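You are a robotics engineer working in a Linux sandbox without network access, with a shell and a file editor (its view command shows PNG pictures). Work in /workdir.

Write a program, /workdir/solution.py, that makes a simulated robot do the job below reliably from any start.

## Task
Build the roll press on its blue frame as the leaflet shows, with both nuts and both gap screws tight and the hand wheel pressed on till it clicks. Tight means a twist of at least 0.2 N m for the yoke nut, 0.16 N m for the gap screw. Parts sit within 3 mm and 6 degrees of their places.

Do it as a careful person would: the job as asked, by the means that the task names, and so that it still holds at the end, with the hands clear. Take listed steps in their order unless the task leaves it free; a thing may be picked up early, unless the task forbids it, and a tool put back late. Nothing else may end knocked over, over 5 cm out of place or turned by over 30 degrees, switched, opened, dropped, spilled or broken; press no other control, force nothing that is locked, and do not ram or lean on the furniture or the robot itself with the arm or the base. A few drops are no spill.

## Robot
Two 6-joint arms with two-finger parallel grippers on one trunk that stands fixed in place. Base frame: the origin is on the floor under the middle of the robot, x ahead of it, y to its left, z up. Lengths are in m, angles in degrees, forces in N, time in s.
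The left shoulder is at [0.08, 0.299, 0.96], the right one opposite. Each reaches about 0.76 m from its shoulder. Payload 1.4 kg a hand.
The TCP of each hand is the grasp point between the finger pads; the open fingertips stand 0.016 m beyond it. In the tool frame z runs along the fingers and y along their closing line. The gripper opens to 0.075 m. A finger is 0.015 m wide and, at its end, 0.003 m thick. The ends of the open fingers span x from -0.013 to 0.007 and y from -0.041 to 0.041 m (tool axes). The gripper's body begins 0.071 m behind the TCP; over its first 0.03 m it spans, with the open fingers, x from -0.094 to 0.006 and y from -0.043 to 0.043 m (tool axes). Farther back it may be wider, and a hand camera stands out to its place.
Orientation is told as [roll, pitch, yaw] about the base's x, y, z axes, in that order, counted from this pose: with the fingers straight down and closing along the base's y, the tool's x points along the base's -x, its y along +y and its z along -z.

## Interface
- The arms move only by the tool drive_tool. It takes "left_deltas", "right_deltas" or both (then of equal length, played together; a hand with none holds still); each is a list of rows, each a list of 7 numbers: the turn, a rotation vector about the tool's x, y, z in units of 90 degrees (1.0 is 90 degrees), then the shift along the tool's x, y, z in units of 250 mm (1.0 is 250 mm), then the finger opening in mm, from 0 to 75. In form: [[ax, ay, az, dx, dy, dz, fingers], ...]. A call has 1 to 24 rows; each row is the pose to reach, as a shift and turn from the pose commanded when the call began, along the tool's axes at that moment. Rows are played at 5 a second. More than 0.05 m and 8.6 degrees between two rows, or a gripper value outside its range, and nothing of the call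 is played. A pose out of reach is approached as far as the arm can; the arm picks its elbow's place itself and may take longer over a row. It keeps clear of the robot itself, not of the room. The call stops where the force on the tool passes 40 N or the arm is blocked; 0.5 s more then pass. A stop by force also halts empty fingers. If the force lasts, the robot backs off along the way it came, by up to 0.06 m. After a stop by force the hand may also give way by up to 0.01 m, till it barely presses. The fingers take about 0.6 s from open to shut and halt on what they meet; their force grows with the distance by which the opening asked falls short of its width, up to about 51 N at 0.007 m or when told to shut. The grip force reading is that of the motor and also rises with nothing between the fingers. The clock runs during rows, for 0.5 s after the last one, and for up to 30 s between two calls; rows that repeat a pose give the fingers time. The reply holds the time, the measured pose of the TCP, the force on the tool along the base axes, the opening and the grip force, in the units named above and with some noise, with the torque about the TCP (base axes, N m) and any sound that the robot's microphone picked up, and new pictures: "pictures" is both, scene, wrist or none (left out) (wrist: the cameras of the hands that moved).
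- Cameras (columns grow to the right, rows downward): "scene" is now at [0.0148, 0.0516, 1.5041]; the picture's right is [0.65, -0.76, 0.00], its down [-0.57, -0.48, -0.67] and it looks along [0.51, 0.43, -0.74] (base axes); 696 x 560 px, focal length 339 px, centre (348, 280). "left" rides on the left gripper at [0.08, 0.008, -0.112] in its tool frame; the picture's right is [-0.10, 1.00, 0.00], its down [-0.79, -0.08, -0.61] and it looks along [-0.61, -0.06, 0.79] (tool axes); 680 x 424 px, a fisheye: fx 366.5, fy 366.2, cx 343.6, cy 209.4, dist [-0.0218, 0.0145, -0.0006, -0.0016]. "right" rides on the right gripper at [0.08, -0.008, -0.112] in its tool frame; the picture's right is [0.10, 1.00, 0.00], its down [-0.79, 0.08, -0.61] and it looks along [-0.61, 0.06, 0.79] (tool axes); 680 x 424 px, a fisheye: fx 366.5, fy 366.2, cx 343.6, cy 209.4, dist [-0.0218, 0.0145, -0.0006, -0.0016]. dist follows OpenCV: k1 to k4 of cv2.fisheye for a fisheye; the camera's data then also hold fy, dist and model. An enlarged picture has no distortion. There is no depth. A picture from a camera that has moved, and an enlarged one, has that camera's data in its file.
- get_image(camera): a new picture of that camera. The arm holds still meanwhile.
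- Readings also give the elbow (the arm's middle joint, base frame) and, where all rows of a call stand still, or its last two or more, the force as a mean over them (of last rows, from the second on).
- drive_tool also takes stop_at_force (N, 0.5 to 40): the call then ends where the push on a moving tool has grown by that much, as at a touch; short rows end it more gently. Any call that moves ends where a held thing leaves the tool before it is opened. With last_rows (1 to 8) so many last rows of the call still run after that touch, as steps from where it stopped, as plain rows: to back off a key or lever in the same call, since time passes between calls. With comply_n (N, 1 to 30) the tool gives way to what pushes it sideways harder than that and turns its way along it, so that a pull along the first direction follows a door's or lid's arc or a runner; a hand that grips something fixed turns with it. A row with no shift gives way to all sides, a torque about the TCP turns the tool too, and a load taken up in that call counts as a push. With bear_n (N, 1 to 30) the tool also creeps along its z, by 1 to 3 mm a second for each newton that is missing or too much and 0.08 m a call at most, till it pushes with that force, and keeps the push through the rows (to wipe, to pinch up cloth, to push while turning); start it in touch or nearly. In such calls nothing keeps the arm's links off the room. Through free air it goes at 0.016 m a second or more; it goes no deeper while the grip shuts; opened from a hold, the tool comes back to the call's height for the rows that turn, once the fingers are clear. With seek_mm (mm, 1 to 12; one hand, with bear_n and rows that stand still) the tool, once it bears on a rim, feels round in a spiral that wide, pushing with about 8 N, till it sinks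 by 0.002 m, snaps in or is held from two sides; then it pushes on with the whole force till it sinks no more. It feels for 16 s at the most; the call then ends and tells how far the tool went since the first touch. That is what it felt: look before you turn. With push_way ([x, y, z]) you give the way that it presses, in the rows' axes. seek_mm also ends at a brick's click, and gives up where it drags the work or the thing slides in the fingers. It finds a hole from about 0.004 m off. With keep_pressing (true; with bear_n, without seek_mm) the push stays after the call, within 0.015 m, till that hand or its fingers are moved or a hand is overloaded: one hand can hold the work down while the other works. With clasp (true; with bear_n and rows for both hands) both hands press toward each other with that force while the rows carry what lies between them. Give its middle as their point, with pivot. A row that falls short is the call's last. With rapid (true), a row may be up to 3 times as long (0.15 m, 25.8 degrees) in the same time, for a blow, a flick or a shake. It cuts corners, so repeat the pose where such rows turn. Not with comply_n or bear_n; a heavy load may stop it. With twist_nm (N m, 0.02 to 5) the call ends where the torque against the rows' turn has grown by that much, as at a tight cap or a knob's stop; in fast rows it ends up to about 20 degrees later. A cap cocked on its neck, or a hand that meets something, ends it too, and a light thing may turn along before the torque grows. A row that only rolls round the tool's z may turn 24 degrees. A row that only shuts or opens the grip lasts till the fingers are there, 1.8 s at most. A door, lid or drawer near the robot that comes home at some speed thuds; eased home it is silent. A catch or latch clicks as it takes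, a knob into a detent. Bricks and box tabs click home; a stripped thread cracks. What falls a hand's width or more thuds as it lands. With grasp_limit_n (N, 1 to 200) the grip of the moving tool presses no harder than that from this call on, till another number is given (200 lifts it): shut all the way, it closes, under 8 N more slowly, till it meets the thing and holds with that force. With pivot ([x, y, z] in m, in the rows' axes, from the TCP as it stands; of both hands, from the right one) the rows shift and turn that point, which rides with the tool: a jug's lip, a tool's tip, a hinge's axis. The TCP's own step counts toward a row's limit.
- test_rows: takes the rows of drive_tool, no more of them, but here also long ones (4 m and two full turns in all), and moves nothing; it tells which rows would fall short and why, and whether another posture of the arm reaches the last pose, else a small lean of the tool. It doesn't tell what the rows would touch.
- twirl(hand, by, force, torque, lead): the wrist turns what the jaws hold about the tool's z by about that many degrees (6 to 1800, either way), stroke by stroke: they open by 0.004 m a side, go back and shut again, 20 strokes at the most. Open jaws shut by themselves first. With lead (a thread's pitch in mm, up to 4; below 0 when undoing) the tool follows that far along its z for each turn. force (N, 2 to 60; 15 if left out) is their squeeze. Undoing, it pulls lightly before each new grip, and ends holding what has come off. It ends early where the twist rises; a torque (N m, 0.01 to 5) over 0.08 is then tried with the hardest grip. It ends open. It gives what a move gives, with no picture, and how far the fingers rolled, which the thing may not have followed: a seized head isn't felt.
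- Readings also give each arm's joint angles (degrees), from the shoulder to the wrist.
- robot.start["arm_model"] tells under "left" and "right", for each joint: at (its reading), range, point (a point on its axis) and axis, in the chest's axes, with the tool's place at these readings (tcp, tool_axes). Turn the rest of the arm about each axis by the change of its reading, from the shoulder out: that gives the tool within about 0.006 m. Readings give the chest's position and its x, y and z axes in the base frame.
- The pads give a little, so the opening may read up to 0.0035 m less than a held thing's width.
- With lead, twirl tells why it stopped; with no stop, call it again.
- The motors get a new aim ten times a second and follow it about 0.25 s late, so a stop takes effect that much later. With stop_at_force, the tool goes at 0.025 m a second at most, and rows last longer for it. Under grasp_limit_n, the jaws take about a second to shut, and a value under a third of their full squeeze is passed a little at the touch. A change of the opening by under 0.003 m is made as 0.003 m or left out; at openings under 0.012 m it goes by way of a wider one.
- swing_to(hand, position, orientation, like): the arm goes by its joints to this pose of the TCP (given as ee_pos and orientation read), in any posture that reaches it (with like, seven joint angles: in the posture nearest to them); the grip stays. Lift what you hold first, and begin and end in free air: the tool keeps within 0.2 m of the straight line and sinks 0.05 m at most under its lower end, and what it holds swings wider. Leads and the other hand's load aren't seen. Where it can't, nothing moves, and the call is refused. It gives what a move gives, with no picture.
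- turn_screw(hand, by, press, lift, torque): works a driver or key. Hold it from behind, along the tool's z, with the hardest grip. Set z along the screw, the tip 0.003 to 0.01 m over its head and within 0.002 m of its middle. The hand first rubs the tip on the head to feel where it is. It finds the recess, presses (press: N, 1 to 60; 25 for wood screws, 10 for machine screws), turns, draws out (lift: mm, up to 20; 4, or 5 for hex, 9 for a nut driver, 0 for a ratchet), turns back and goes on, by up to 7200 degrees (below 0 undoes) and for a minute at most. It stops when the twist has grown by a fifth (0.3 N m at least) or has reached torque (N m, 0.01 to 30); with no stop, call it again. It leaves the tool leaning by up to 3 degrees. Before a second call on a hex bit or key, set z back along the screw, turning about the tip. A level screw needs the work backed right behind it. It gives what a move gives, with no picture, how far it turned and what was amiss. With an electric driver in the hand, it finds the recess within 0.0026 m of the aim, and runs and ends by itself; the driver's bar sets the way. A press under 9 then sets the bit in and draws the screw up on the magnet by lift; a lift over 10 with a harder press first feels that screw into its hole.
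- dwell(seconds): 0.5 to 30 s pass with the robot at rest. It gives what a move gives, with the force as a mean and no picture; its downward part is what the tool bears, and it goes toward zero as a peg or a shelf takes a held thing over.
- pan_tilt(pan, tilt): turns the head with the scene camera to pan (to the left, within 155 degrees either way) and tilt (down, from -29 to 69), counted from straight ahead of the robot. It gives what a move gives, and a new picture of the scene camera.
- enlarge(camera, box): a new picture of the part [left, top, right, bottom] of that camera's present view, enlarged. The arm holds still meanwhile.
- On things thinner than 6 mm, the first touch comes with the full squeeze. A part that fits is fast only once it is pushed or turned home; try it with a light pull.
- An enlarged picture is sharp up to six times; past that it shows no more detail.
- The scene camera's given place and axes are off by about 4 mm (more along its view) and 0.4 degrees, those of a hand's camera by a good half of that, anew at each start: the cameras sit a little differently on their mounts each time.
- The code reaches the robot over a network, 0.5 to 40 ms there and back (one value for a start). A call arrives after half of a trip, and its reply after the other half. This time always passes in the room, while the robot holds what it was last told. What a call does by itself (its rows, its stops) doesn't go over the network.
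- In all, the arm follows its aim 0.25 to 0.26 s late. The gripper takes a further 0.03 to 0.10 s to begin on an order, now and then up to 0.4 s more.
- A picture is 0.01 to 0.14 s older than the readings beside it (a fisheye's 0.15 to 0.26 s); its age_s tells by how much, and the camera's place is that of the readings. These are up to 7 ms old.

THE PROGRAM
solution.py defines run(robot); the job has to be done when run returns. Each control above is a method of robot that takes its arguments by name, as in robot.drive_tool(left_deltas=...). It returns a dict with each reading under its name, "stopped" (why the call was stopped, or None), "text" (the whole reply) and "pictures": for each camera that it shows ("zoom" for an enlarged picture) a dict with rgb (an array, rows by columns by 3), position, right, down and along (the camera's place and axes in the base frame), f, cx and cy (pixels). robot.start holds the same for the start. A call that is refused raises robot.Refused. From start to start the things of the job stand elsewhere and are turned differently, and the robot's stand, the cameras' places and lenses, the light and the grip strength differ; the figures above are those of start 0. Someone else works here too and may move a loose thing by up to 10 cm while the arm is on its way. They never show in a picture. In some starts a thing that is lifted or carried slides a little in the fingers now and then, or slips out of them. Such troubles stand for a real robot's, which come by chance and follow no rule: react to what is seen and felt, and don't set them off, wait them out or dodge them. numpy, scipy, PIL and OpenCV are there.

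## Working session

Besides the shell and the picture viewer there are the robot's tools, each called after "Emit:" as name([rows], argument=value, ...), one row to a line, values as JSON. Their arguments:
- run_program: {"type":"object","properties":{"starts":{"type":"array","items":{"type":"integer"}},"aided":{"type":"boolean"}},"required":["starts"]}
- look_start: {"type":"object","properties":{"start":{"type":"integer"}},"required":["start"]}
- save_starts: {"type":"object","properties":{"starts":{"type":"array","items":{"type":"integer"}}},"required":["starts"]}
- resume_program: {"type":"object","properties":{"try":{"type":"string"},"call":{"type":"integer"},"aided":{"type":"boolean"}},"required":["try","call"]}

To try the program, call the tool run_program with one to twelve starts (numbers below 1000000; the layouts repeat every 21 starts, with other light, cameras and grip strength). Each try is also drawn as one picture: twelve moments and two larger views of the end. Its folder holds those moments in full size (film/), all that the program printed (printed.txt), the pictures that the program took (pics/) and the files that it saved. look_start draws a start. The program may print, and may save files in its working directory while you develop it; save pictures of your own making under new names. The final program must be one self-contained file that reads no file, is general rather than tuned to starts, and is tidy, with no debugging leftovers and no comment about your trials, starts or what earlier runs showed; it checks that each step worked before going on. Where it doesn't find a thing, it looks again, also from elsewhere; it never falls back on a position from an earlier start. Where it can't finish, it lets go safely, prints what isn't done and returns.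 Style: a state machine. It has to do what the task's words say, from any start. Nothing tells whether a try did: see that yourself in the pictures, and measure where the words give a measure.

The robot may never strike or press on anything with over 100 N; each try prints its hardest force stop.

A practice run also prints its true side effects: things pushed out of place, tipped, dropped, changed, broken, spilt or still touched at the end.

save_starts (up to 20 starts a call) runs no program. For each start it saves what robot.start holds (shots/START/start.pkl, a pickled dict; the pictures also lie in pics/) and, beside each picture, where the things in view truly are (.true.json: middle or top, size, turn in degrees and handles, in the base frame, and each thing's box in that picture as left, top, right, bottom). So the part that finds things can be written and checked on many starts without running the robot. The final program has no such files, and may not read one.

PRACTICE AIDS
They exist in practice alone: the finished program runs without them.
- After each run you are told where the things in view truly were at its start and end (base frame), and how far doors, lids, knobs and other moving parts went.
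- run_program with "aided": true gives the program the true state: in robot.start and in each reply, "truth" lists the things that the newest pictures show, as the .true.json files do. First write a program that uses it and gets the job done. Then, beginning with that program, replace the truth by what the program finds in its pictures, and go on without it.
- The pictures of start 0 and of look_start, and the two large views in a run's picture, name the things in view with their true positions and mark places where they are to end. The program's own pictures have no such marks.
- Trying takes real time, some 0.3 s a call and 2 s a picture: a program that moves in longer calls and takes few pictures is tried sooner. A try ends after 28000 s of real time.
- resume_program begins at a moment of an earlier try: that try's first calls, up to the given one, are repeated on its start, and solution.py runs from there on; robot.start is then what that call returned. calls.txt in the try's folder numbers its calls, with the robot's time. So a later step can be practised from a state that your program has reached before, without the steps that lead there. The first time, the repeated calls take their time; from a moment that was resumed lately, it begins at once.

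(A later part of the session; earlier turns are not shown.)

```bash
cd /workdir; sed -n 420,760p src/j_job.py
```

```text
        return self.choose

    # ---- putting it in

    def lead(self):
        """The joints' step that advances the held part by a metre, and where that takes the part. As few joints as
        possible share in it: friction then holds the others where they are."""
        arm, way = self.move.arm, self.move.seat.way
        J = arm.slopes(arm.angles(), arm.held()[:3, 3])[:3]
        joints = [1] if way[2] < 0 else [0] if abs(unit(J[:, 0]) @ way) > 0.9 else [0, 3]
        step = np.linalg.lstsq(J[:, joints], way, rcond=None)[0] @ JOINT[joints]
        step /= way @ J @ step
        return step, J @ step

    def advance(self, rise, push=None):
        """Move the held part in or out, up to this rise; with a push, it may meet something."""
        arm, way = self.move.arm, self.move.seat.way
        options = {} if push is None else dict(push=pushing(push * way), free=False)
        arm.follow([arm.angles() + (self.rise() - rise) * self.lead()[0]], **options)

    def align(self, shift):
        """Creep to where an advance leads the part into its guides, until a picture confirms the place."""
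        arm, seat = self.move.arm, self.move.seat
        lever = {YOKE: 70, LOWER_ROLL: 40, UPPER_ROLL: 40, WHEEL: 27}.get(seat.kind, 20)
        for _ in range(4):
            if self.rise() < seat.entry + 2 * MM:
                self.advance(seat.entry + STANDOFF)
            arm.anchor()
            self.sight_frame()
            line = self.lead()[1]
            start = shift - STANDOFF * line
            T, point = shifted(self.tool_for(seat.entry), start), seat.tip(seat.entry) + start
            weights = tolerance(0.7 * MM, 4 * MM, 0.7 / lever, unit(line), seat.T[:3, :3] @ seat.kind.spin[3:])
            if norm(weights @ arm.miss(T, point)) < 1:
                return
            miss = arm.settle(T, point, weights, 6)
        if miss > 5:
            raise Trouble(f"the {seat.name} cannot be lined up")

    def depth(self):
        """How far the held part is in its guides, allowing for the bending of the arm under its push."""
        arm, seat = self.move.arm, self.move.seat
        push = max(0.0, -(arm.force + arm.weight * EZ) @ seat.way)
        return seat.entry - self.rise() - push * (seat.way @ arm.slopes(arm.angles())[:3]) ** 2 @ (2 / RIGIDITY)

    def dive(self):
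        """Lead the part into its guides; tells whether it went in."""
        arm, seat = self.move.arm, self.move.seat
        if seat.kind in (NUT, SCREW, WHEEL):
            self.advance(seat.entry - 7 * MM, 2.5)
            self.sight_press(arm, seat, arm.held(), 3 * MM)
            note("dive", offset(self), (seat.entry - self.rise()) / MM, self.move.arm.force)  # DEV
            return seat.entry - self.rise() > (3 if seat.kind is WHEEL else 1.3) * MM
        for push in (0, 2.5, 5):
            self.advance(seat.entry - 7 * MM, push)
            note("dive", offset(self), self.depth() / MM, self.move.arm.force)  # DEV
            if self.depth() > min(4 * MM, max(2.5 * MM, seat.entry - self.move.release)):
                return True
        return False

    def feelers(self):
        """The shifts with which the part is tried in its guides, one after the other."""
        way = self.move.seat.way
        far = unit(np.cross(way, self.move.arm.tool()[:3, 1]))
        return FEELERS @ [far, np.cross(far, way)]

    def glide(self, rise, shift=0.0):
        """Lead the held part along its seat's own way to this rise, and at last aside by the shift."""
        arm, seat = self.move.arm, self.move.seat
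        rises = np.linspace(self.rise(), rise, 3 + int(abs(self.rise() - rise) / (7 * MM)))[1:]
        arm.anchor()
        arm.follow([arm.reaching(shifted(self.tool_for(r), shift * (r == rise)), seat.tip(r)) for r in rises])

    def sight_anew(self):
        """Draw the part back to where it is well seen, and see how it lies in the fingers."""
        self.glide(self.move.seat.approach)
        self.sight_held()
        self.revise()

    def insert(self):
        arm, seat = self.move.arm, self.move.seat
        arm.go(self.tool_for(seat.entry + STANDOFF + 2 * MM))
        for tries, shift in enumerate(self.feelers()):
            if tries % 3 == 1:
                self.advance(seat.entry + STANDOFF)
                if not self.sight_held() and tries > 1:
                    self.sight_anew()
                    arm.go(self.tool_for(seat.entry + STANDOFF + 2 * MM))
                self.revise()
            self.align(shift)
            if self.dive():
                return self.start_thread if seat.kind in THREADED else self.press_on if seat.kind is WHEEL else self.lower
        raise Trouble(f"the {seat.name} does not go in")

    def line_up(self, rise, shift, within):
        """Bring a table to this rise, then creep until a picture shows it in line with the shoulder and its seat."""
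        arm, seat = self.move.arm, self.move.seat
        weights = tolerance(10 * MM, within, 1.2 * DEG, arm.across(), arm.across())
        for _ in range(4):
            if abs(self.rise() - rise) > 6 * MM:
                self.glide(rise, shift)
            else:
                arm.settle(shifted(self.tool_for(rise), shift), seat.tip(rise) + shift, weights, 2, 0)
            self.sight_frame()
            if norm(weights @ arm.miss(shifted(self.tool_for(rise), shift), seat.tip(rise) + shift)) < 1.3:
                break

    def sweep(self, shift):
        """Draw a table outward over the tops of its pins under a light push; tells whether it has sunk onto them.
        While shoulder, elbow and wrist all slide, even a stretched arm keeps close to its aim."""
        arm, seat = self.move.arm, self.move.seat
        out, tip = np.cross(arm.across(), EZ), seat.tip(seat.entry) + shift
        steps = shift + SWEEP[:, :2] @ [out, EZ] * MM
        self.line_up(seat.entry + SWEEP[0, 1] * MM, steps[0] * (1, 1, 0), 0.6 * MM)
        note("lined", offset(self), arm.q[2] / DEG)  # DEV
        route = np.array([arm.reaching(shifted(self.tool_for(seat.entry), step), tip) for step in steps])
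        route[:, [0, 4, 5]] = arm.angles()[[0, 4, 5]]
        pushes = SWEEP[1:, 2:] * np.r_[-EZ, np.cross(tip - arm.tool(route[-1])[:3, 3], -EZ)]
        for aims in np.split(arm.leading(route, pushes)[2], [11, 14]):
            arm.send([*aims, aims[-1]])
            note("  swept", offset(self), arm.q[2] / DEG, arm.force)  # DEV
            depth, beyond = seat.entry - self.rise(), (arm.held() - seat.T)[:3, 3] @ out - shift @ out
            if arm.stopped or depth > 3 * MM or beyond > 4 * MM:
                break
        seen = self.sight_press(arm, seat, arm.held(), 3 * MM)
        note("dive", offset(self), (seat.entry - self.rise()) / MM, self.move.arm.force)  # DEV
        return seen and seat.entry - self.rise() > 2.3 * MM and norm((arm.held() - seat.T)[:2, 3]) < 5 * MM

    def slide_on(self):
        """Put a table on its pins."""
        arm, seat = self.move.arm, self.move.seat
        for tries, shift in enumerate(self.feelers()):
            if tries % 4 == 3:
                self.sight_anew()
            if tries % 4 == 3 or tries == 0:
                self.line_up(seat.approach, np.zeros(3), 1.5 * MM)
            if self.sweep(shift):
                return self.release
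        raise Trouble(f"the {seat.name} does not go on its pins")

    def lower(self):
        move = self.move
        if self.rise() > move.release + 1.5 * MM:
            move.arm.go(self.tool_for(move.release - 1 * MM), stride=6 * MM, free=False)
        note("lowered", offset(self), move.release / MM, move.arm.force)  # DEV
        return self.release

    def press_on(self):
        """Slide the wheel along its shaft, then push harder and harder until it clicks."""
        arm, seat = self.move.arm, self.move.seat
        arm.heard = ""
        for push in (3, 8, 20, 26, 32, 37):
            force = push * seat.way
            route = np.vstack([arm.angles(), arm.line(self.tool_for(max(0.0, self.rise() - 12 * MM)), 5 * MM)])
            aims = arm.leading(route, np.r_[force, np.cross((arm.held() - arm.tool())[:3, 3], force)])[2]
            arm.send([*aims] + [aims[-1]] * 3)
            note("push", push, offset(self), arm.force, arm.width / MM)  # DEV
            if "snap" in arm.heard or "click" in arm.heard:
                arm.send([arm.resting(arm.angles())] * 3)
                return self.release
        raise Trouble("the hand wheel does not click")

    def release(self):
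        move = self.move
        arm, seat = move.arm, move.seat
        away, above = self.tool_for(seat.approach), self.tool_for(seat.entry + 7 * MM)
        arm.unload()
        arm.grip(move.grip.loose)
        if seat.kind is TABLE:
            for _ in range(4):
                if (above - arm.tool())[2, 3] > 6 * MM:
                    arm.go(above, free=False)
            arm.grip(40 * MM if (above - arm.tool())[2, 3] < 6 * MM else move.grip.loose)
        arm.go(away)
        return self.complete if seat.kind is WHEEL else self.inspect

    def looks_at_seat(self):
        """Pictures of the seat, each with what hides things in it and the share of an outline that counts as seen:
        from where the hand is, from the head, then from other sides."""
        arm, seat = self.busy or self.move.arm, self.move.seat
        middle = apply(seat.T, seat.kind.shape.middle)
        yield self.sight_press(arm, seat, seat.T, 3 * MM), self.blockers(arm), 0.3
        self.park()
        yield self.close_up(around(middle, 0.1, (-0.03, 0.05))), self.blockers(), 0.6
        for turn in (25, -25):
            T = vantage(arm, middle, self.bench.solids(), turn, 5, 0.3)
            if T is not None:
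                self.travel(arm, T)
                yield self.sight_press(arm, seat, seat.T, 10 * MM), self.blockers(arm), 0.3

    def inspect(self):
        """See that the part is in its seat. One that is stuck on its way there is taken anew."""
        seat, rises, self.height = self.move.seat, [], None
        for view, blockers, least in self.looks_at_seat():
            fit = view and fit_in_guides(view, seat, blockers)
            if fit and fit.share > least:
                rises.append(seat.rise(fit.T))
                if seat.kind in THREADED:
                    self.height = rises[-1]
                    return self.reach_knob
                if rises[-1] < 2.5 * MM and seat.kind is not WHEEL:
                    return self.complete
        self.troubles.append(f"the {seat.name} is not in its place")
        if not rises:
            return self.survey
        self.bench.parts.append(Part(seat.kind, seat.at(np.median(rises))))
        return self.choose

    def complete(self):
        seat = self.seats.pop(0)
        self.bench.press.append((seat.kind.shape, seat.T))
        self.move = self.winding = self.height = None
        self.troubles, self.failed = [], []
        return self.choose

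    # ---- turning nuts and screws

    def start_thread(self):
        """The first stroke, made with the grip that brought the part."""
        move = self.move
        arm, seat, route = move.arm, move.seat, [move.arm.angles()] * 2
        for turn in np.arange(5, 101, 5) * DEG:
            T = turned(arm.tool(), seat.T[:3, 3], -turn * EZ)
            q, room = arm.solve(T)
            cramped = room < 8 * DEG or gap(hand_shape(arm.hand, move.grip.wide), T, self.bench.solids()) < 3 * MM
            if room < 0 or turn > FIRST_STROKE and cramped:
                break
            route.append(q)
        note("first stroke", 5 * len(route) - 10)  # DEV
        self.height = self.rise()
        arm.unload()
        arm.follow(paced(arm, route, STROKE_TURN, STROKE_PACE), pushing(3 * seat.way), False)
        arm.grip(move.grip.wide)
        arm.go(shifted(arm.tool(), 25 * MM * EZ))
        return self.reach_knob

    def sight_knob(self):
        """Measure how far the nut or screw has still to go, from where the line of sight to it meets its axis."""
        arm, seat = self.winding.arm, self.winding.seat
        kind, T = seat.kind, seat.at(self.height)
        self.sight_press(arm, seat, T, 4 * MM)
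        view = arm.look(around(T[:3, 3], 0.02, (-0.005, kind.shape.high[2] + 0.005)), 70)
        fit = search_pose(kind.shape, T, spread((0.7, 0.7, 2), (0.3, 0.3, 10)), view, self.blockers(arm), 3 * MM, kind.spins)
        knob = apply(fit.T, kind.shape.high * EZ)
        sight = knob - view.T[:3, 3]
        if fit.share > 0.3:
            self.height = max(0.0, seat.rise(shifted(fit.T, sight * ((T[:3, 3] - knob)[:2] @ sight[:2]) / (sight[:2] @ sight[:2]))))
        note("knob", round(fit.share, 2), pose_step(seat.T, fit.T) / UNITS, self.height / MM)  # DEV

    def reach_knob(self):
        seat = self.seats[0]
        w = self.winding = self.winding or best_winding(self.arms, seat, self.bench.solids())
        note("winding", w.arm.hand, w.grip.T[:3, 2], w.grip.pad / MM, w.low / DEG, w.high / DEG)  # DEV
        w.arm.opening = w.grip.wide
        self.bench.press.append((seat.kind.shape, seat.at(self.height)))
        try:
            self.travel(w.arm, w.tool(w.high, self.height + 25 * MM))
        finally:
            self.bench.press.pop()
        self.sight_knob()
        w.arm.go(w.tool(w.high, self.height))
        return self.wind

    def twist(self):
        """The torque with which the hand turns the part."""
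        arm = self.winding.arm
        return (arm.torque + np.cross((arm.tool() - self.winding.seat.T)[:3, 3], arm.force))[2]

    def close_in(self, bearing, within):
        """Bring the open fingers round the middle of the knob."""
        w = self.winding
        T = w.tool(bearing, self.height)
        w.arm.anchor()
        if w.arm.settle(T, apply(T, w.grip.pad), tolerance(within, within, 4 * DEG, EZ), 6) > 2:
            raise Trouble(f"the fingers do not get round the {w.seat.name}")

    def stroke(self):
        """Forth with a light grip, which slides once the part is down, and back with open fingers.
        Tells whether the part held against it."""
        w = self.winding
        arm, light = w.arm, w.grip.width - 4.5 * MM
        self.close_in(w.high, 2.5 * MM)
        arm.follow(w.arc(w.low, self.height), free=False, opening=light)
        empty, firm = arm.width < light + 1.2 * MM, arm.stopped or self.twist() > FREE_TWIST
        note("stroke", (inv(w.tool(w.low, self.height)) @ arm.tool())[:3, 3] / MM, arm.force, round(self.twist(), 2), arm.width / MM)  # DEV
        if arm.stopped or empty:
            arm.grip(w.grip.wide)
            arm.anchor()
            if self.height > NEARLY_DOWN or not firm:
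                raise Trouble(f"the fingers lose the {w.seat.name}")
        self.height = max(0.0, self.height - PITCH * (w.high - w.low) / (2 * np.pi))
        arm.follow(w.arc(w.high, self.height), opening=w.grip.wide)
        return firm

    def wind(self):
        """Some strokes, then a look at how far the part has come."""
        w, before = self.winding, self.height
        strokes = int(np.clip((before + 1 * MM) / PITCH * 2 * np.pi / (w.high - w.low), 2, 6))
        firm = any(self.stroke() and self.height < NEARLY_DOWN for _ in range(strokes))
        self.sight_knob()
        stalled = before - self.height < 0.2 * MM
        if self.height < NEARLY_DOWN and (firm or stalled):
            return self.tighten
        if stalled:
            raise Trouble(f"the {w.seat.name} does not go down")
        if before - self.height > 1 * MM:
            self.troubles = self.troubles[:-1]
        return self.wind

    def tighten(self):
        """Small steps with the hardest grip, until it slides or the twist is well past the one asked for."""
        w = self.winding
        arm, seat = w.arm, w.seat
        bearing = min(w.high, (w.low + w.high) / 2 + 20 * DEG)
        arm.follow(w.arc(bearing, self.height))
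        self.close_in(bearing, 1.5 * MM)
        arm.grip(0)
        route = np.array([arm.solve(turned(arm.tool(), seat.T[:3, 3], -turn * DEG * EZ))[0] for turn in np.arange(0, 36, 2)])
        twists = [0.0, 0.0]
        for aim in arm.leading(route)[2]:
            arm.send([aim] * 2)
            twists.append(self.twist() - DRAG)
            if arm.stopped or min(twists[-2:]) > 2 * TIGHT[seat.kind] or len(twists) > 7 and max(twists) < FREE_TWIST:
                break
        note("twists", np.array(twists))  # DEV
        arm.send([arm.resting(arm.angles())] * 2)
        arm.grip(w.grip.wide)
        self.sight_knob()
        arm.go(shifted(arm.tool(), 25 * MM * EZ))
        if sorted(twists)[-2] < TIGHT[seat.kind] + 0.03:
            raise Trouble(f"the {seat.name} is not tight")
        if self.height > NEARLY_DOWN:
            raise Trouble(f"the {seat.name} binds before it is down")
        return self.complete


def run(robot):
    if develop(robot):  # DEV
        return  # DEV
    job = Job(robot)
    job.run(job.begin)
```

```bash
cd /workdir; cat src/h_plan.py; cat src/e_arm.py | sed -n 1,83p
```

```text
# ---------------------------------------------------------------- what goes where

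class Seat:
    """A place for a part. Counted back along `way`: from where it comes straight on, where it meets its guides,
    and how far short it may be let go. On its way there it may be swung back about the wrist by some degrees,
    so that the fingers pass behind the gap screws."""

    def __init__(self, kind, name, T, approach, entry=0.0, drop=0.0, way=-EZ, swing=0.0):
        self.kind, self.name, self.T, self.way = kind, name, T, way
        self.approach, self.entry, self.drop, self.swing = approach * MM, entry * MM, drop * MM, swing * DEG

    def at(self, rise):
        swing = self.swing * ramp(rise, self.entry + 7 * MM, self.entry + 20 * MM)
        return shifted(turned(self.T, apply(self.T, self.kind.shape.middle), -swing * EY), 0.14 * swing * EX - rise * self.way)

    def rise(self, T):
        """How far short of the seat the part is at T."""
        return float((apply(self.T, self.kind.shape.middle) - apply(T, self.kind.shape.middle)) @ self.way)

    def tip(self, rise):
        """The point of the part that must find the guides."""
        T, shape = self.at(rise), self.kind.shape
        lead = 0 if self.kind in ROLLS else ((shape.cloud - shape.middle) @ (self.way @ T[:3, :3])).max()
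        return apply(T, shape.middle) + lead * self.way


def press_seats():
    """The seats in the order of the leaflet."""
    lower, upper = SILL_TOP + HALF_HIGH, SILL_TOP + HALF_HIGH + DOUBLE_HIGH
    yoke_top, over = POST_TOP + YOKE_HIGH, turned(np.eye(4), HALF.shape.middle, np.pi * EY)

    def seat(kind, name, x, y, z, clear, guides, drop=0, turn=np.eye(4), swing=0):
        return Seat(kind, name, pose(np.array([x, y, z]) * MM) @ turn, clear - z, guides - z, drop, -EZ, swing)

    def pair(kind, name, x, z, guides, drop=0, turn=np.eye(4)):
        return [seat(kind, f"{side} {name}", -s * x, s * STAND_Y, z, STUD_TOP + 8, guides, drop, turn) for side, s in SIDE.items()]

    return [*pair(HALF, "lower half bearing", 0, SILL_TOP, POST_TOP, 45),
            seat(LOWER_ROLL, "lower roll", 0, 0, lower, STUD_TOP + 16, lower + 7),
            *pair(DOUBLE, "double bearing", 0, lower, POST_TOP, 28),
            seat(UPPER_ROLL, "upper roll", 0, 0, upper, STUD_TOP + 16, upper + 7),
            *pair(HALF, "upper half bearing", 0, upper, POST_TOP, 13, over),
            seat(YOKE, "yoke", 0, 0, POST_TOP, STUD_TOP + 20, STUD_TOP, 5),
            *pair(NUT, "yoke nut", STUD_X, yoke_top, STUD_TOP),
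            *pair(SCREW, "gap screw", 0, upper + HALF_HIGH, yoke_top),
            seat(TABLE, "rear feed table", BLOCK_X, 0, BLOCK_TOP, 107, PEG_TOP, 7.5, swing=4),
            seat(TABLE, "front feed table", -BLOCK_X, 0, BLOCK_TOP, 55, PEG_TOP, 5),
            Seat(WHEEL, "hand wheel", pose(np.array([0, -HUB_SEAT - HUB_END, upper]) * MM), SHAFT_END - HUB_SEAT + 10,
                 SHAFT_END - HUB_SEAT, 0, EY)]


class Bench:
    """What stands where: the press as far as it is built, the loose parts, their stands, the leaflet, the robot's chest."""

    def __init__(self, base, leaflet):
        self.base, self.fixtures = base, [(LEAFLET, leaflet), (CHEST, base)]
        self.press, self.parts, self.stands = [(FRAME, np.eye(4))], [], []
        self.top = list(FRAME.cloud[:4, :2])  # points that are known to lie on the bench

    def add(self, part):
        self.parts.append(part)
        self.top.append(part.middle()[:2])
        place = footing(part.T)
        if part.stand and all(norm((place - T)[:3, 3]) > 15 * MM for _, T in self.stands):
            self.stands.append((part.stand, place))

    def solids(self, without=None):
        return self.press + self.stands + [(p.kind.shape, p.T) for p in self.parts if p is not without] + self.fixtures

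    def free_spots(self, size, without, count=6):
        """Places with room for a part of this size, well apart, the roomiest first."""
        hull = cv2.convexHull(np.float32(self.top))
        grid = np.stack(np.meshgrid(*[np.arange(*span, 0.015) for span in BENCH_AREA.T]), -1).reshape(-1, 2)
        grid = grid[[cv2.pointPolygonTest(hull, tuple(p), True) > 0.01 for p in grid]]
        taken = np.vstack([apply(T, shape.skin)[:, :2] for shape, T in self.solids(without)])
        room = np.where((np.abs(grid) < FRAME.high[:2]).all(1), 0, cKDTree(taken).query(grid)[0])
        spots = []
        for i in np.argsort(0.15 * grid[:, 0] - np.minimum(room, size + 0.05)):
            if room[i] > min(size, 0.035) + 0.01 and all(norm(grid[i] - spot[:2]) > 0.07 for spot in spots):
                spots.append(np.r_[grid[i], 0])
        return spots[:count]


# ---------------------------------------------------------------- choosing arms and grips

FIRST_STROKE = 60 * DEG  # the least turn that the hand which brings a nut or screw must give it
STROKE_TURN, STROKE_PACE = 8 * DEG, np.array([5, 4, 5, 9, 9, 9]) * DEG  # of the tool and of the joints, in a row


def posture_cost(arm, tools, steps):
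    """For many tool poses: the cost of standing in each, and after each of the steps; inf where out of reach."""
    room = np.min([arm.solve(step @ tools)[1] for step in steps], 0)
    tilt = np.arctan2(-tools[..., 2, 0], -tools[..., 2, 2]) / DEG
    cost = 2 * (1 - ramp(room, 0, 15 * DEG)) ** 2 + 8 * (1 - ramp(room, 0, 5.4 * DEG)) + 2 * tools[..., 2, 1] ** 2
    return np.where(room < 0, np.inf, cost + 1.5 * (np.maximum(tilt - 20, 0) / 35) ** 2 + np.maximum(10 - tilt, 0) / 60)


def crowding(least, limit):
    """The cost of passing so near to something."""
    return np.inf if least < limit else 3 * max(0, 1 - least / (6 * MM)) ** 2


def hover_over(kind):
    """How far the hand rises from a grip until the part, or the fingers, are clear."""
    return {SCREW: 40, WHEEL: 55, YOKE: 30}.get(kind, 38) * MM


class Station:
    """A pose in which a part is taken or left. Its costs for each arm, grip and turn of the part count the arm's
    posture at first; what the hand may run into is added where a plan asks for it."""

    def __init__(self, arms, kind, T, steps, solids, holds):
        self.arms, self.kind, self.T, self.solids, self.holds = arms, kind, T, solids, holds
        self.costs, self.checked = np.full((len(arms),) + holds.shape[:2], np.inf, np.float32), {}
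        tools = T @ holds
        fit = (tools[..., 2, 2] < -0.2) & (np.abs(tools[..., 2, 1]) < 0.65)
        fit[fit] = lowest(hand_shape("left", 0), tools[fit]) > -0.5 * MM
        for costs, arm in zip(self.costs, arms):
            costs[fit] = posture_cost(arm, tools[fit], steps)

    def check(self, a, g, grip):
        """The full cost of the cheapest turn for an arm and a grip, the hold, and the rise at which to let go."""
        t = int(self.costs[a, g].argmin())
        if (a, g, t) not in self.checked:
            cost, self.checked[a, g, t] = self.hindrance(self.arms[a].hand, grip, self.holds[g, t])
            self.costs[a, g, t] += cost
        return self.costs[a, g, t], self.holds[g, t], self.checked[a, g, t]

    def best(self, grip):
        """The same for the truly cheapest turn, where there is just one arm and one grip."""
        while (0, 0, self.costs[0, 0].argmin()) not in self.checked:
            self.check(0, 0, grip)
        return self.check(0, 0, grip)


class Spot(Station):
    """A station on the bench."""

    def __init__(self, arms, kind, T, solids, holds, vacant=False):
        super().__init__(arms, kind, T, [np.eye(4), pose(hover_over(kind) * EZ)], solids, holds)
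        self.vacant = vacant

    def hindrance(self, hand, grip, hold):
        if self.vacant and gap(self.kind.shape, self.T, self.solids, 10 * MM) < 10 * MM:
            self.costs[:] = np.inf
        shape, T = hand_shape(hand, grip.wide), self.T @ hold
        least = lowest(shape, T) + 2 * MM
        for rise in (0, 12, 25, 40):
            if least >= 1.5 * MM:
                least = min(least, gap(shape, shifted(T, rise * MM * EZ), self.solids + [(self.kind.shape, self.T)]))
        return crowding(least, 1.5 * MM), 0.0


class Berth(Station):
    """A station in the press. A threaded part must also be turned there."""

    def __init__(self, arms, seat, solids, holds):
        self.seat = seat
        self.turns = [turned(np.eye(4), seat.T[:3, 3], -a * FIRST_STROKE * EZ) for a in (0.5, 1) if seat.kind in THREADED]
        steps = [seat.at(rise) @ inv(seat.T) for rise in (seat.drop / 2, seat.approach / 2, seat.approach)] + self.turns
        super().__init__(arms, seat.kind, seat.T, steps, solids, holds)

    def hindrance(self, hand, grip, hold):
        seat, shape = self.seat, hand_shape(hand, grip.loose)
        limit, passing = (-0.5 * MM, hand_shape(hand, grip.width)) if seat.kind is TABLE else (1.5 * MM, shape)
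        least, best = 6 * MM, (np.inf, 0.0)
        rises = np.arange(seat.drop, seat.approach, 12 * MM)[1:]
        for T in [turn @ seat.T for turn in self.turns] + [seat.at(rise) for rise in [seat.drop, *rises, seat.approach]]:
            if least >= limit:
                least = min(least, gap(passing, T @ hold, self.solids))
        for rise in np.linspace(seat.drop, 0, 1 + min(12, int(seat.drop / MM))):
            if crowding(least, limit) < best[0]:
                least = min(least, gap(shape, seat.at(rise) @ hold, self.solids))
                best = min(best, (crowding(least, limit) + 2 * rise / max(seat.drop, MM), rise))
        return best


class Move:
    """An arm takes a part with a grip and brings it to a seat. `take` and `give` are the tool's poses in the part's axes."""

    def __init__(self, arm, grip, part, take, seat, give, release):
        self.arm, self.grip, self.part, self.take = arm, grip, part, take
        self.seat, self.give, self.release = seat, give, release


def spare_seat(kind, T):
    return Seat(kind, "spare spot", T, hover_over(kind) / MM)


def spare_spots(arms, kind, bench, without, holds):
    """All the ways to lay a part down on a free place of the bench."""
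    solids = bench.solids(without)
    return [Spot(arms, kind, pose(at, rot(yaw * EZ)) @ rest.T, solids, holds, True)
            for at in bench.free_spots(kind.shape.size, without) for rest in kind.rests if rest.stand is None
            for yaw in np.arange(0, rest.period - 1e-6, 15 * DEG)]


def cheapest_path(costs, sources, fees, regrip, legs):
    """From a table of costs by station and by grip, with the goal in its last row: the total, and the legs as
    (station, grip, station), from one of the first `sources` stations. `regrip` is the cost of each further leg."""
    stages = costs[sources:-1]
    ahead, values = [costs[-1] + fees], []
    for _ in range(legs - 1):
        values.append((stages + ahead[-1]).min(1))
        ahead.append((stages + values[-1][:, None]).min(0) + fees + regrip)
    totals = costs[:sources] + np.array(ahead)[:, None]
    left, here, grip = np.unravel_index(totals.argmin(), totals.shape)
    path = []
    for leg in range(left - 1, -1, -1):
        stage = (stages[:, grip] + values[leg]).argmin()
        path.append((here, grip, sources + stage))
        here, grip = sources + stage, (stages[stage] + ahead[leg]).argmin()
    return totals.min(), path + [(here, grip, len(costs) - 1)]


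def best_move(arms, parts, seat, bench, failed):
    """The first move on the cheapest way for one of the parts to the seat, or None. A part that no grip takes
    straight there is laid down on the way. Arms and grips that are listed as failed cost more."""
    kind, count, regrip = seat.kind, len(seat.kind.grips), 4 + 0.7 * seat.kind.weight
    fees = np.float32([grip.cost + 1.5 * failed.count((arm, grip)) for arm in arms for grip in kind.grips])
    stations = [Spot(arms, kind, part.T, bench.solids(part), kind.holds) for part in parts]
    goal = Berth(arms, seat, bench.solids(parts[0] if len(parts) == 1 else None), kind.holds)
    goal.costs[:, [grip.cost == MAKESHIFT for grip in kind.grips]] = np.inf
    bound, best = 60.0, None
    for legs in (1, 4):
        if legs > 1 and bound > regrip + 4:
            stations += spare_spots(arms, kind, bench, parts[0] if len(parts) == 1 else None, kind.holds)
        row = stations + [goal]
        costs = np.array([station.costs.min(-1).ravel() for station in row])
        for _ in range(1500):
            hope, path = cheapest_path(costs, len(parts), fees, regrip, legs if len(stations) > len(parts) else 1)
            if hope > bound - 0.3 * len(path):
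                break
            ends = [[row[i].check(*divmod(k, count), kind.grips[k % count]) for i in (start, end)] for start, k, end in path]
            total = sum(take[0] + give[0] + fees[k] + regrip for (take, give), (_, k, _) in zip(ends, path)) - regrip
            if total < bound:
                (start, k, end), (take, give) = path[0], ends[0]
                target = seat if row[end] is goal else spare_seat(kind, row[end].T)
                bound, best = total, Move(arms[k // count], kind.grips[k % count], parts[start], take[1], target, *give[1:])
                best.note = round(float(total), 1), [(arms[k // count].hand[0], int(k % count)) for _, k, _ in path], _  # DEV
            for i in {i for start, _, end in path for i in (start, end)}:
                costs[i] = row[i].costs.min(-1).ravel()
    return best


def present_holds(arm):
    return np.array([[turn @ arm.hold() for turn in arm.load.kind.turns]])


def revised_move(move, bench):
    """The move as it must be made with the part as it now lies in the hand; None if it cannot be made so."""
    cost, give, release = Berth([move.arm], move.seat, bench.solids(), present_holds(move.arm)).best(move.grip)
    return Move(move.arm, move.grip, move.part, move.take, move.seat, give, release) if cost < np.inf else None


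def best_set_down(move, bench):
    """A move that lays the part, as the arm now holds it, on a free place of the bench; None if there is none."""
    arm, kind = move.arm, move.part.kind
    spots = spare_spots([arm], kind, bench, None, present_holds(arm))
    for _ in range(200 * bool(spots)):
        spot = min(spots, key=lambda s: s.costs.min() + 3 * (1 - s.T[2, :3] @ move.part.T[2, :3]))
        hope = spot.costs.min()
        cost, give, _ = spot.best(move.grip)
        if cost < hope + 0.3:
            return Move(arm, move.grip, move.part, move.take, spare_seat(kind, spot.T), give, 0.0)
    return None


class Winding:
    """How an arm turns a threaded part: with this grip, in strokes from the bearing `high` to `low`.
    A stroke is as long as one call allows, and keeps the elbow well bent."""

    def __init__(self, arm, seat, grip, solids):
        self.arm, self.seat, self.grip = arm, seat, grip
        shape, bearings = hand_shape(arm.hand, grip.wide), np.arange(-160, 161, 5) * DEG
        poses = np.array([self.tool(bearing, 0) for bearing in bearings])
        q, room = arm.solve(poses)
        free = (np.minimum(room, arm.solve(shifted(poses, seat.approach * EZ))[1]) > 8 * DEG) & (q[:, 2] > 50 * DEG)
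        free[free] = [gap(shape, T, solids) > 2.5 * MM for T in poses[free]]
        rows = np.maximum((np.abs(np.diff(q, axis=0)) / STROKE_PACE).max(1), 5 * DEG / STROKE_TURN)
        along = np.r_[0, np.cumsum(np.where(free[1:] & free[:-1], rows, 99))]
        ends = np.searchsorted(along, along + 17, "right") - 1
        first = np.argmax(bearings[ends] - bearings - 1e-3 * (along[ends] - along))
        self.low, self.high = bearings[first], bearings[ends[first]]

    def tool(self, bearing, rise):
        return self.seat.at(rise) @ pose(R=rot(bearing * EZ)) @ self.grip.T

    def arc(self, last, rise):
        """The joint angles from the present bearing to another, one set a row."""
        across = (inv(self.seat.T) @ self.arm.tool())[:3, 1]
        bearings = np.linspace(np.arctan2(-across[0], across[1]), last, 40)
        route = self.arm.solve(np.array([self.tool(bearing, rise) for bearing in bearings]))[0]
        return paced(self.arm, route, STROKE_TURN, STROKE_PACE)


def best_winding(arms, seat, solids):
    """The arm and grip with the longest stroke; deep and upright grips are liked better."""
    usual = seat.kind.grips[0]
    grips = [Grip(apply(usual.T, usual.pad) / MM, 0, tilt, usual.width / MM, cost + 25 * (tilt / 70) ** 4, (0, depth))
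             for tilt in (0, 20, 40, 50, 60, 70) for depth, cost in ((4, 0), (7, 6), (10, 22))]
    choices = [Winding(arm, seat, grip, solids) for grip in grips for arm in arms]
    return max(choices, key=lambda w: w.high - w.low - w.grip.cost * DEG)


# ---------------------------------------------------------------- routes

def ascent(arm, q, bodies, height):
    """The joint angles on the way up from q until everything in the hand is above `height`."""
    route = [q]
    while len(route) < 30 and min(lowest(shape, arm.tool(route[-1]) @ place) for shape, place in bodies) < height:
        q, room = arm.solve(shifted(arm.tool(route[-1]), 10 * MM * EZ))
        route.append(q if room > 3 * DEG else route[-1] - 1 * DEG * JOINT[1])
    return route


def paced(arm, route, turn=6.5 * DEG, joints=6.5 * DEG):
    """The route in even steps, one a row, with a gentle start and end."""
    poses = [arm.tool(q) for q in route]
    steps = np.array([pose_step(a, b) for a, b in zip(poses, poses[1:])]).reshape(-1, 2, 3)
    lengths = np.c_[np.linalg.norm(steps, axis=2) / (32 * MM, turn), np.abs(np.diff(route, axis=0)) / joints]
    along = np.r_[0, np.cumsum(lengths.max(1) + 1e-6)]
    pace = np.ones(int(along[-1] + 2.3))
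    pace[[0, -1]] = 0.35
    marks = np.cumsum(pace) / pace.sum() * along[-1]
    return np.array([np.interp(marks, along, joint) for joint in np.transpose(route)]).T


def way_back(arm, distance):
    """The route by which the arm came, backward, up to where the tool was so far from here."""
    route = [arm.angles()]
    for q in arm.trail[::-1]:
        route.append(q)
        if norm((arm.tool(q) - arm.tool())[:3, 3]) > distance:
            break
    return paced(arm, route)


def passage(arm, goal, solids, berth):
    """The lowest route to the joint angles `goal` that keeps the hand and its load so far from the solids."""
    def room(q):
        T = arm.tool(q)
        return min(min(gap(shape, T @ place, solids, berth + 5 * MM), lowest(shape, T @ place)) for shape, place in bodies)

    bodies = [(hand_shape(arm.hand, max(arm.opening, arm.width)), np.eye(4))]
    if arm.load:
        bodies.append((arm.load.kind.shape, inv(arm.hold())))
    start = arm.angles()
    near = norm((arm.tool(goal) - arm.tool())[:2, 3]) < 50 * MM
    routes = []
    for height in np.array([0] * near + [80, 110, 140, 170, 200, 240]) * MM:
        up, down = ascent(arm, start, bodies, height), ascent(arm, goal, bodies, height)
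        across = np.linspace(up[-1], down[-1], 3 + int(np.abs(up[-1] - down[-1]).max() / (2 * DEG)))
        route = up + list(across[1:-1]) + down[::-1]
        least = min(room(q) for q in across)
        routes.append((least, route))
        if least >= (min(room(start), room(goal)) - 1 * MM if height == 0 else berth):
            return paced(arm, route)
    return paced(arm, max(routes, key=lambda r: r[0])[1])


def vantage(arm, target, solids, turn, least_tilt, distance):
    """A tool pose from which the hand camera looks straight at the target, turned so far from the arm's own
    direction; None if the arm reaches none."""
    toward = target - apply(arm.base, shoulder(arm.hand))
    for tilt in np.arange(least_tilt, 61, 5) * DEG:
        R = tool_axes(tilt, np.arctan2(toward[1], toward[0]) + turn * DEG)
        T = pose(target - R @ (arm.mount[:3, 3] + distance * arm.mount[:3, 2]), R)
        shape = hand_shape(arm.hand, 75 * MM)
        if arm.solve(T)[1] > 10 * DEG and min(lowest(shape, T), gap(shape, T, solids, 40 * MM)) >= 40 * MM:
            return T
    return None
# ---------------------------------------------------------------- arm geometry

SIDE = {"left": 1, "right": -1}
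JOINT_RANGE = np.array([[-148, 173], [-88, 118], [2, 175], [-88, 88], [2, 178], [-118, 118]]) * DEG
UPPER_ARM, FOREARM, FOREARM_BEND = 0.264, float(np.hypot(0.245, 0.06)), float(np.arctan2(0.06, 0.245))
TOOL_LEVEL = np.array([[0, 0, 1.0], [0, 1, 0], [-1, 0, 0]])
TOOL_DOWN = np.diag([-1.0, 1, -1])


def shoulder(hand):
    return np.array([0.06, 0.3 * SIDE[hand], 0.96])


def links(hand, q):
    """The frames of the six joints and of the tool, and the joints' axes."""
    s = SIDE[hand]
    chain = [(shoulder(hand), -s * EZ, q[0]), ((0.02, 0, 0), EY, q[1]), ((0, 0, 0.264), EY, q[2] - np.pi / 2),
             ((0.245, 0, 0.06), EY, q[3]), ((0.074, 0, 0), s * EZ, q[4] - np.pi / 2), ((0, 0, 0), -s * EX, q[5])]
    T, frames, axes = np.eye(4), [], []
    for p, axis, angle in chain:
        T = T @ pose(p, rot(axis * angle))
        frames.append(T)
        axes.append(T[:3, :3] @ axis)
    return frames + [T @ pose((0.1663, 0, -0.044), TOOL_LEVEL)], np.array(axes)


def forward(hand, q):
    return links(hand, q)[0][-1]


def jacobian(hand, q):
    frames, axes = links(hand, q)
    arms = frames[-1][:3, 3] - np.array([f[:3, 3] for f in frames[:-1]])
    return np.hstack([np.cross(axes, arms), axes]).T


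def inverse(hand, T):
    """The joint angles for a tool pose or for many, and the distance from shoulder to wrist that each takes."""
    s = SIDE[hand]
    x, y, z = np.moveaxis(T[..., :3, :] @ (-0.044, 0, -0.1663, 1) - shoulder(hand), -1, 0)
    swing = np.arctan2(y, x)
    M = np.moveaxis(T[..., :3, :3] @ TOOL_LEVEL.T, (-2, -1), (0, 1))
    ahead, aside = M[0] * np.cos(swing) + M[1] * np.sin(swing), M[1] * np.cos(swing) - M[0] * np.sin(swing)
    pitch = np.arctan2(-M[2, 0], ahead[0])
    u, v = np.hypot(x, y) - 0.02 - 0.074 * np.cos(pitch), z + 0.074 * np.sin(pitch)
    span = np.hypot(u, v)
    inner = np.arccos(np.clip((UPPER_ARM ** 2 + FOREARM ** 2 - span ** 2) / (2 * UPPER_ARM * FOREARM), -1, 1))
    lift = np.arctan2(u, v) - np.arccos(np.clip((UPPER_ARM ** 2 + span ** 2 - FOREARM ** 2) / (2 * UPPER_ARM * span), -1, 1))
    elbow = np.pi - inner + FOREARM_BEND
    q = [-s * swing, lift, elbow, pitch - lift - elbow + np.pi / 2,
         np.pi / 2 + s * np.arcsin(np.clip(aside[0], -1, 1)), -s * np.arctan2(-aside[2], aside[1])]
    return np.stack(q, -1), span


def tool_axes(tilt, bearing):
    """Fingers leaning by `tilt` from straight down toward the direction `bearing`, closing level."""
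    return rot(bearing * EZ) @ rot(-tilt * EY) @ TOOL_DOWN


def read_pose(reply, hand):
    R = Rotation.from_euler("xyz", reply[hand + "_orientation"], degrees=True).as_matrix()
    return pose(reply[hand + "_ee_pos"], R @ TOOL_DOWN)


def told_orientation(T):
    return Rotation.from_matrix(T[:3, :3] @ TOOL_DOWN).as_euler("xyz", degrees=True).tolist()


def read_joints(reply, hand):
    """The motor angles, sharpened by the finer readings of the tool's and the elbow's place."""
    told = np.delete(reply[hand + "_joint angles"], 2) * DEG
    T, q = read_pose(reply, hand), told.copy()
    for _ in range(2):
        frames, axes = links(hand, q)
        elbow = np.zeros((3, 6))
        for j in range(2):
            elbow[:, j] = np.cross(axes[j], frames[2][:3, 3] - frames[j][:3, 3])
        J = jacobian(hand, q)
        A = np.vstack([J[:3] / (0.07 * MM), J[3:] / (0.04 * DEG), elbow / (0.4 * MM), np.eye(6) / (0.04 * DEG)])
        b = np.r_[(T[:3, 3] - frames[-1][:3, 3]) / (0.07 * MM), rotvec(T[:3, :3] @ frames[-1][:3, :3].T) / (0.04 * DEG),
                  (reply[hand + "_elbow"] - frames[2][:3, 3]) / (0.4 * MM), (told - q) / (0.04 * DEG)]
        q = q + np.linalg.lstsq(A, b, rcond=None)[0]
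    return q
```

```bash
cd /workdir; cat w/x64.py; cat w/x65.py
```

```text
def EXPERIMENT(job):
    arm, seat = job.move.arm, job.move.seat
    arm.bend = arm.q[2]
    arm.go(job.lookout()); job.sight_frame(); print(job.sight_held()); job.revise()
    arm.go(job.tool_for(seat.approach)); job.line_up(seat.approach, np.zeros(3), 1.5 * MM)
    for i in range(6):
        n = DEV["n"]
        try:
            ok = job.sweep(np.zeros(3))
            print(i, DEV["n"] - n, "J3 %.0f" % (arm.q[2] / DEG), offset(job).round(1), "%.1f" % ((seat.entry - job.rise()) / MM), bool(ok), bool(arm.stopped))
        except Trouble as t: print(i, t)
    job.sight_anew()
def true_off():
    t = [x for x in DEV.get("truth", {}).get("things", []) if x["name"] == "feed table" and abs(x["centre"][1]) < 0.05] if isinstance(DEV.get("truth"), dict) else [x for x in DEV.get("truth", []) if x["name"] == "feed table" and abs(x["centre"][1]) < 0.05]
    DEV["truth"] = []
    return (np.round((np.array(t[0]["centre"]) - (0.636, 0.0097, 0.7937)) / MM, 1), t[0]["yaw"], t[0]["tilt"]) if t else None
def EXPERIMENT(job):
    arm, seat = job.move.arm, job.move.seat
    arm.bend = arm.q[2]
    job.sight_frame(); job.sight_anew(); job.line_up(seat.approach, np.zeros(3), 1.5 * MM)
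    note("TOP", offset(job), true_off())
    for i in range(4):
        shift = np.zeros(3)
        out, tip = np.cross(arm.across(), EZ), seat.tip(seat.entry) + shift
        steps = shift + SWEEP[:, :2] @ [out, EZ] * MM
        job.glide(seat.entry + SWEEP[0, 1] * MM, steps[0] * (1, 1, 0))
        job.line_up(seat.entry + SWEEP[0, 1] * MM, steps[0] * (1, 1, 0), 0.6 * MM)
        arm.robot.get_image(camera="scene")
        note("LINED", offset(job), true_off(), arm.q[1:4] / DEG)
        route = np.array([arm.reaching(shifted(job.tool_for(seat.entry), step), tip) for step in steps])
        route[:, [0, 4, 5]] = arm.angles()[[0, 4, 5]]
        pushes = SWEEP[1:, 2:] * np.r_[-EZ, np.cross(tip - arm.tool(route[-1])[:3, 3], -EZ)]
        A = arm.leading(route, pushes)[2]
        for k in np.split(np.arange(len(A)), [4, 8, 11, 14]):
            arm.send([*A[k], A[k[-1]]], pictures="scene")
            note("SWEPT", SWEEP[k[-1] + 1, 0], offset(job).round(1), true_off(), "q", (arm.q[1:4] / DEG).round(1), "aim", (A[k[-1]][1:4] / DEG).round(1), arm.force.round(0), bool(arm.stopped))
            if arm.stopped: break
        kept = arm.state[LOCAL].copy()
        job.sight_press(arm, seat, arm.held(), 3 * MM)
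        note("SEEN", offset(job))
        arm.state[LOCAL] = kept
    job.sight_anew()
    arm.robot.get_image(camera="scene")
    note("TOP", offset(job), true_off())
```

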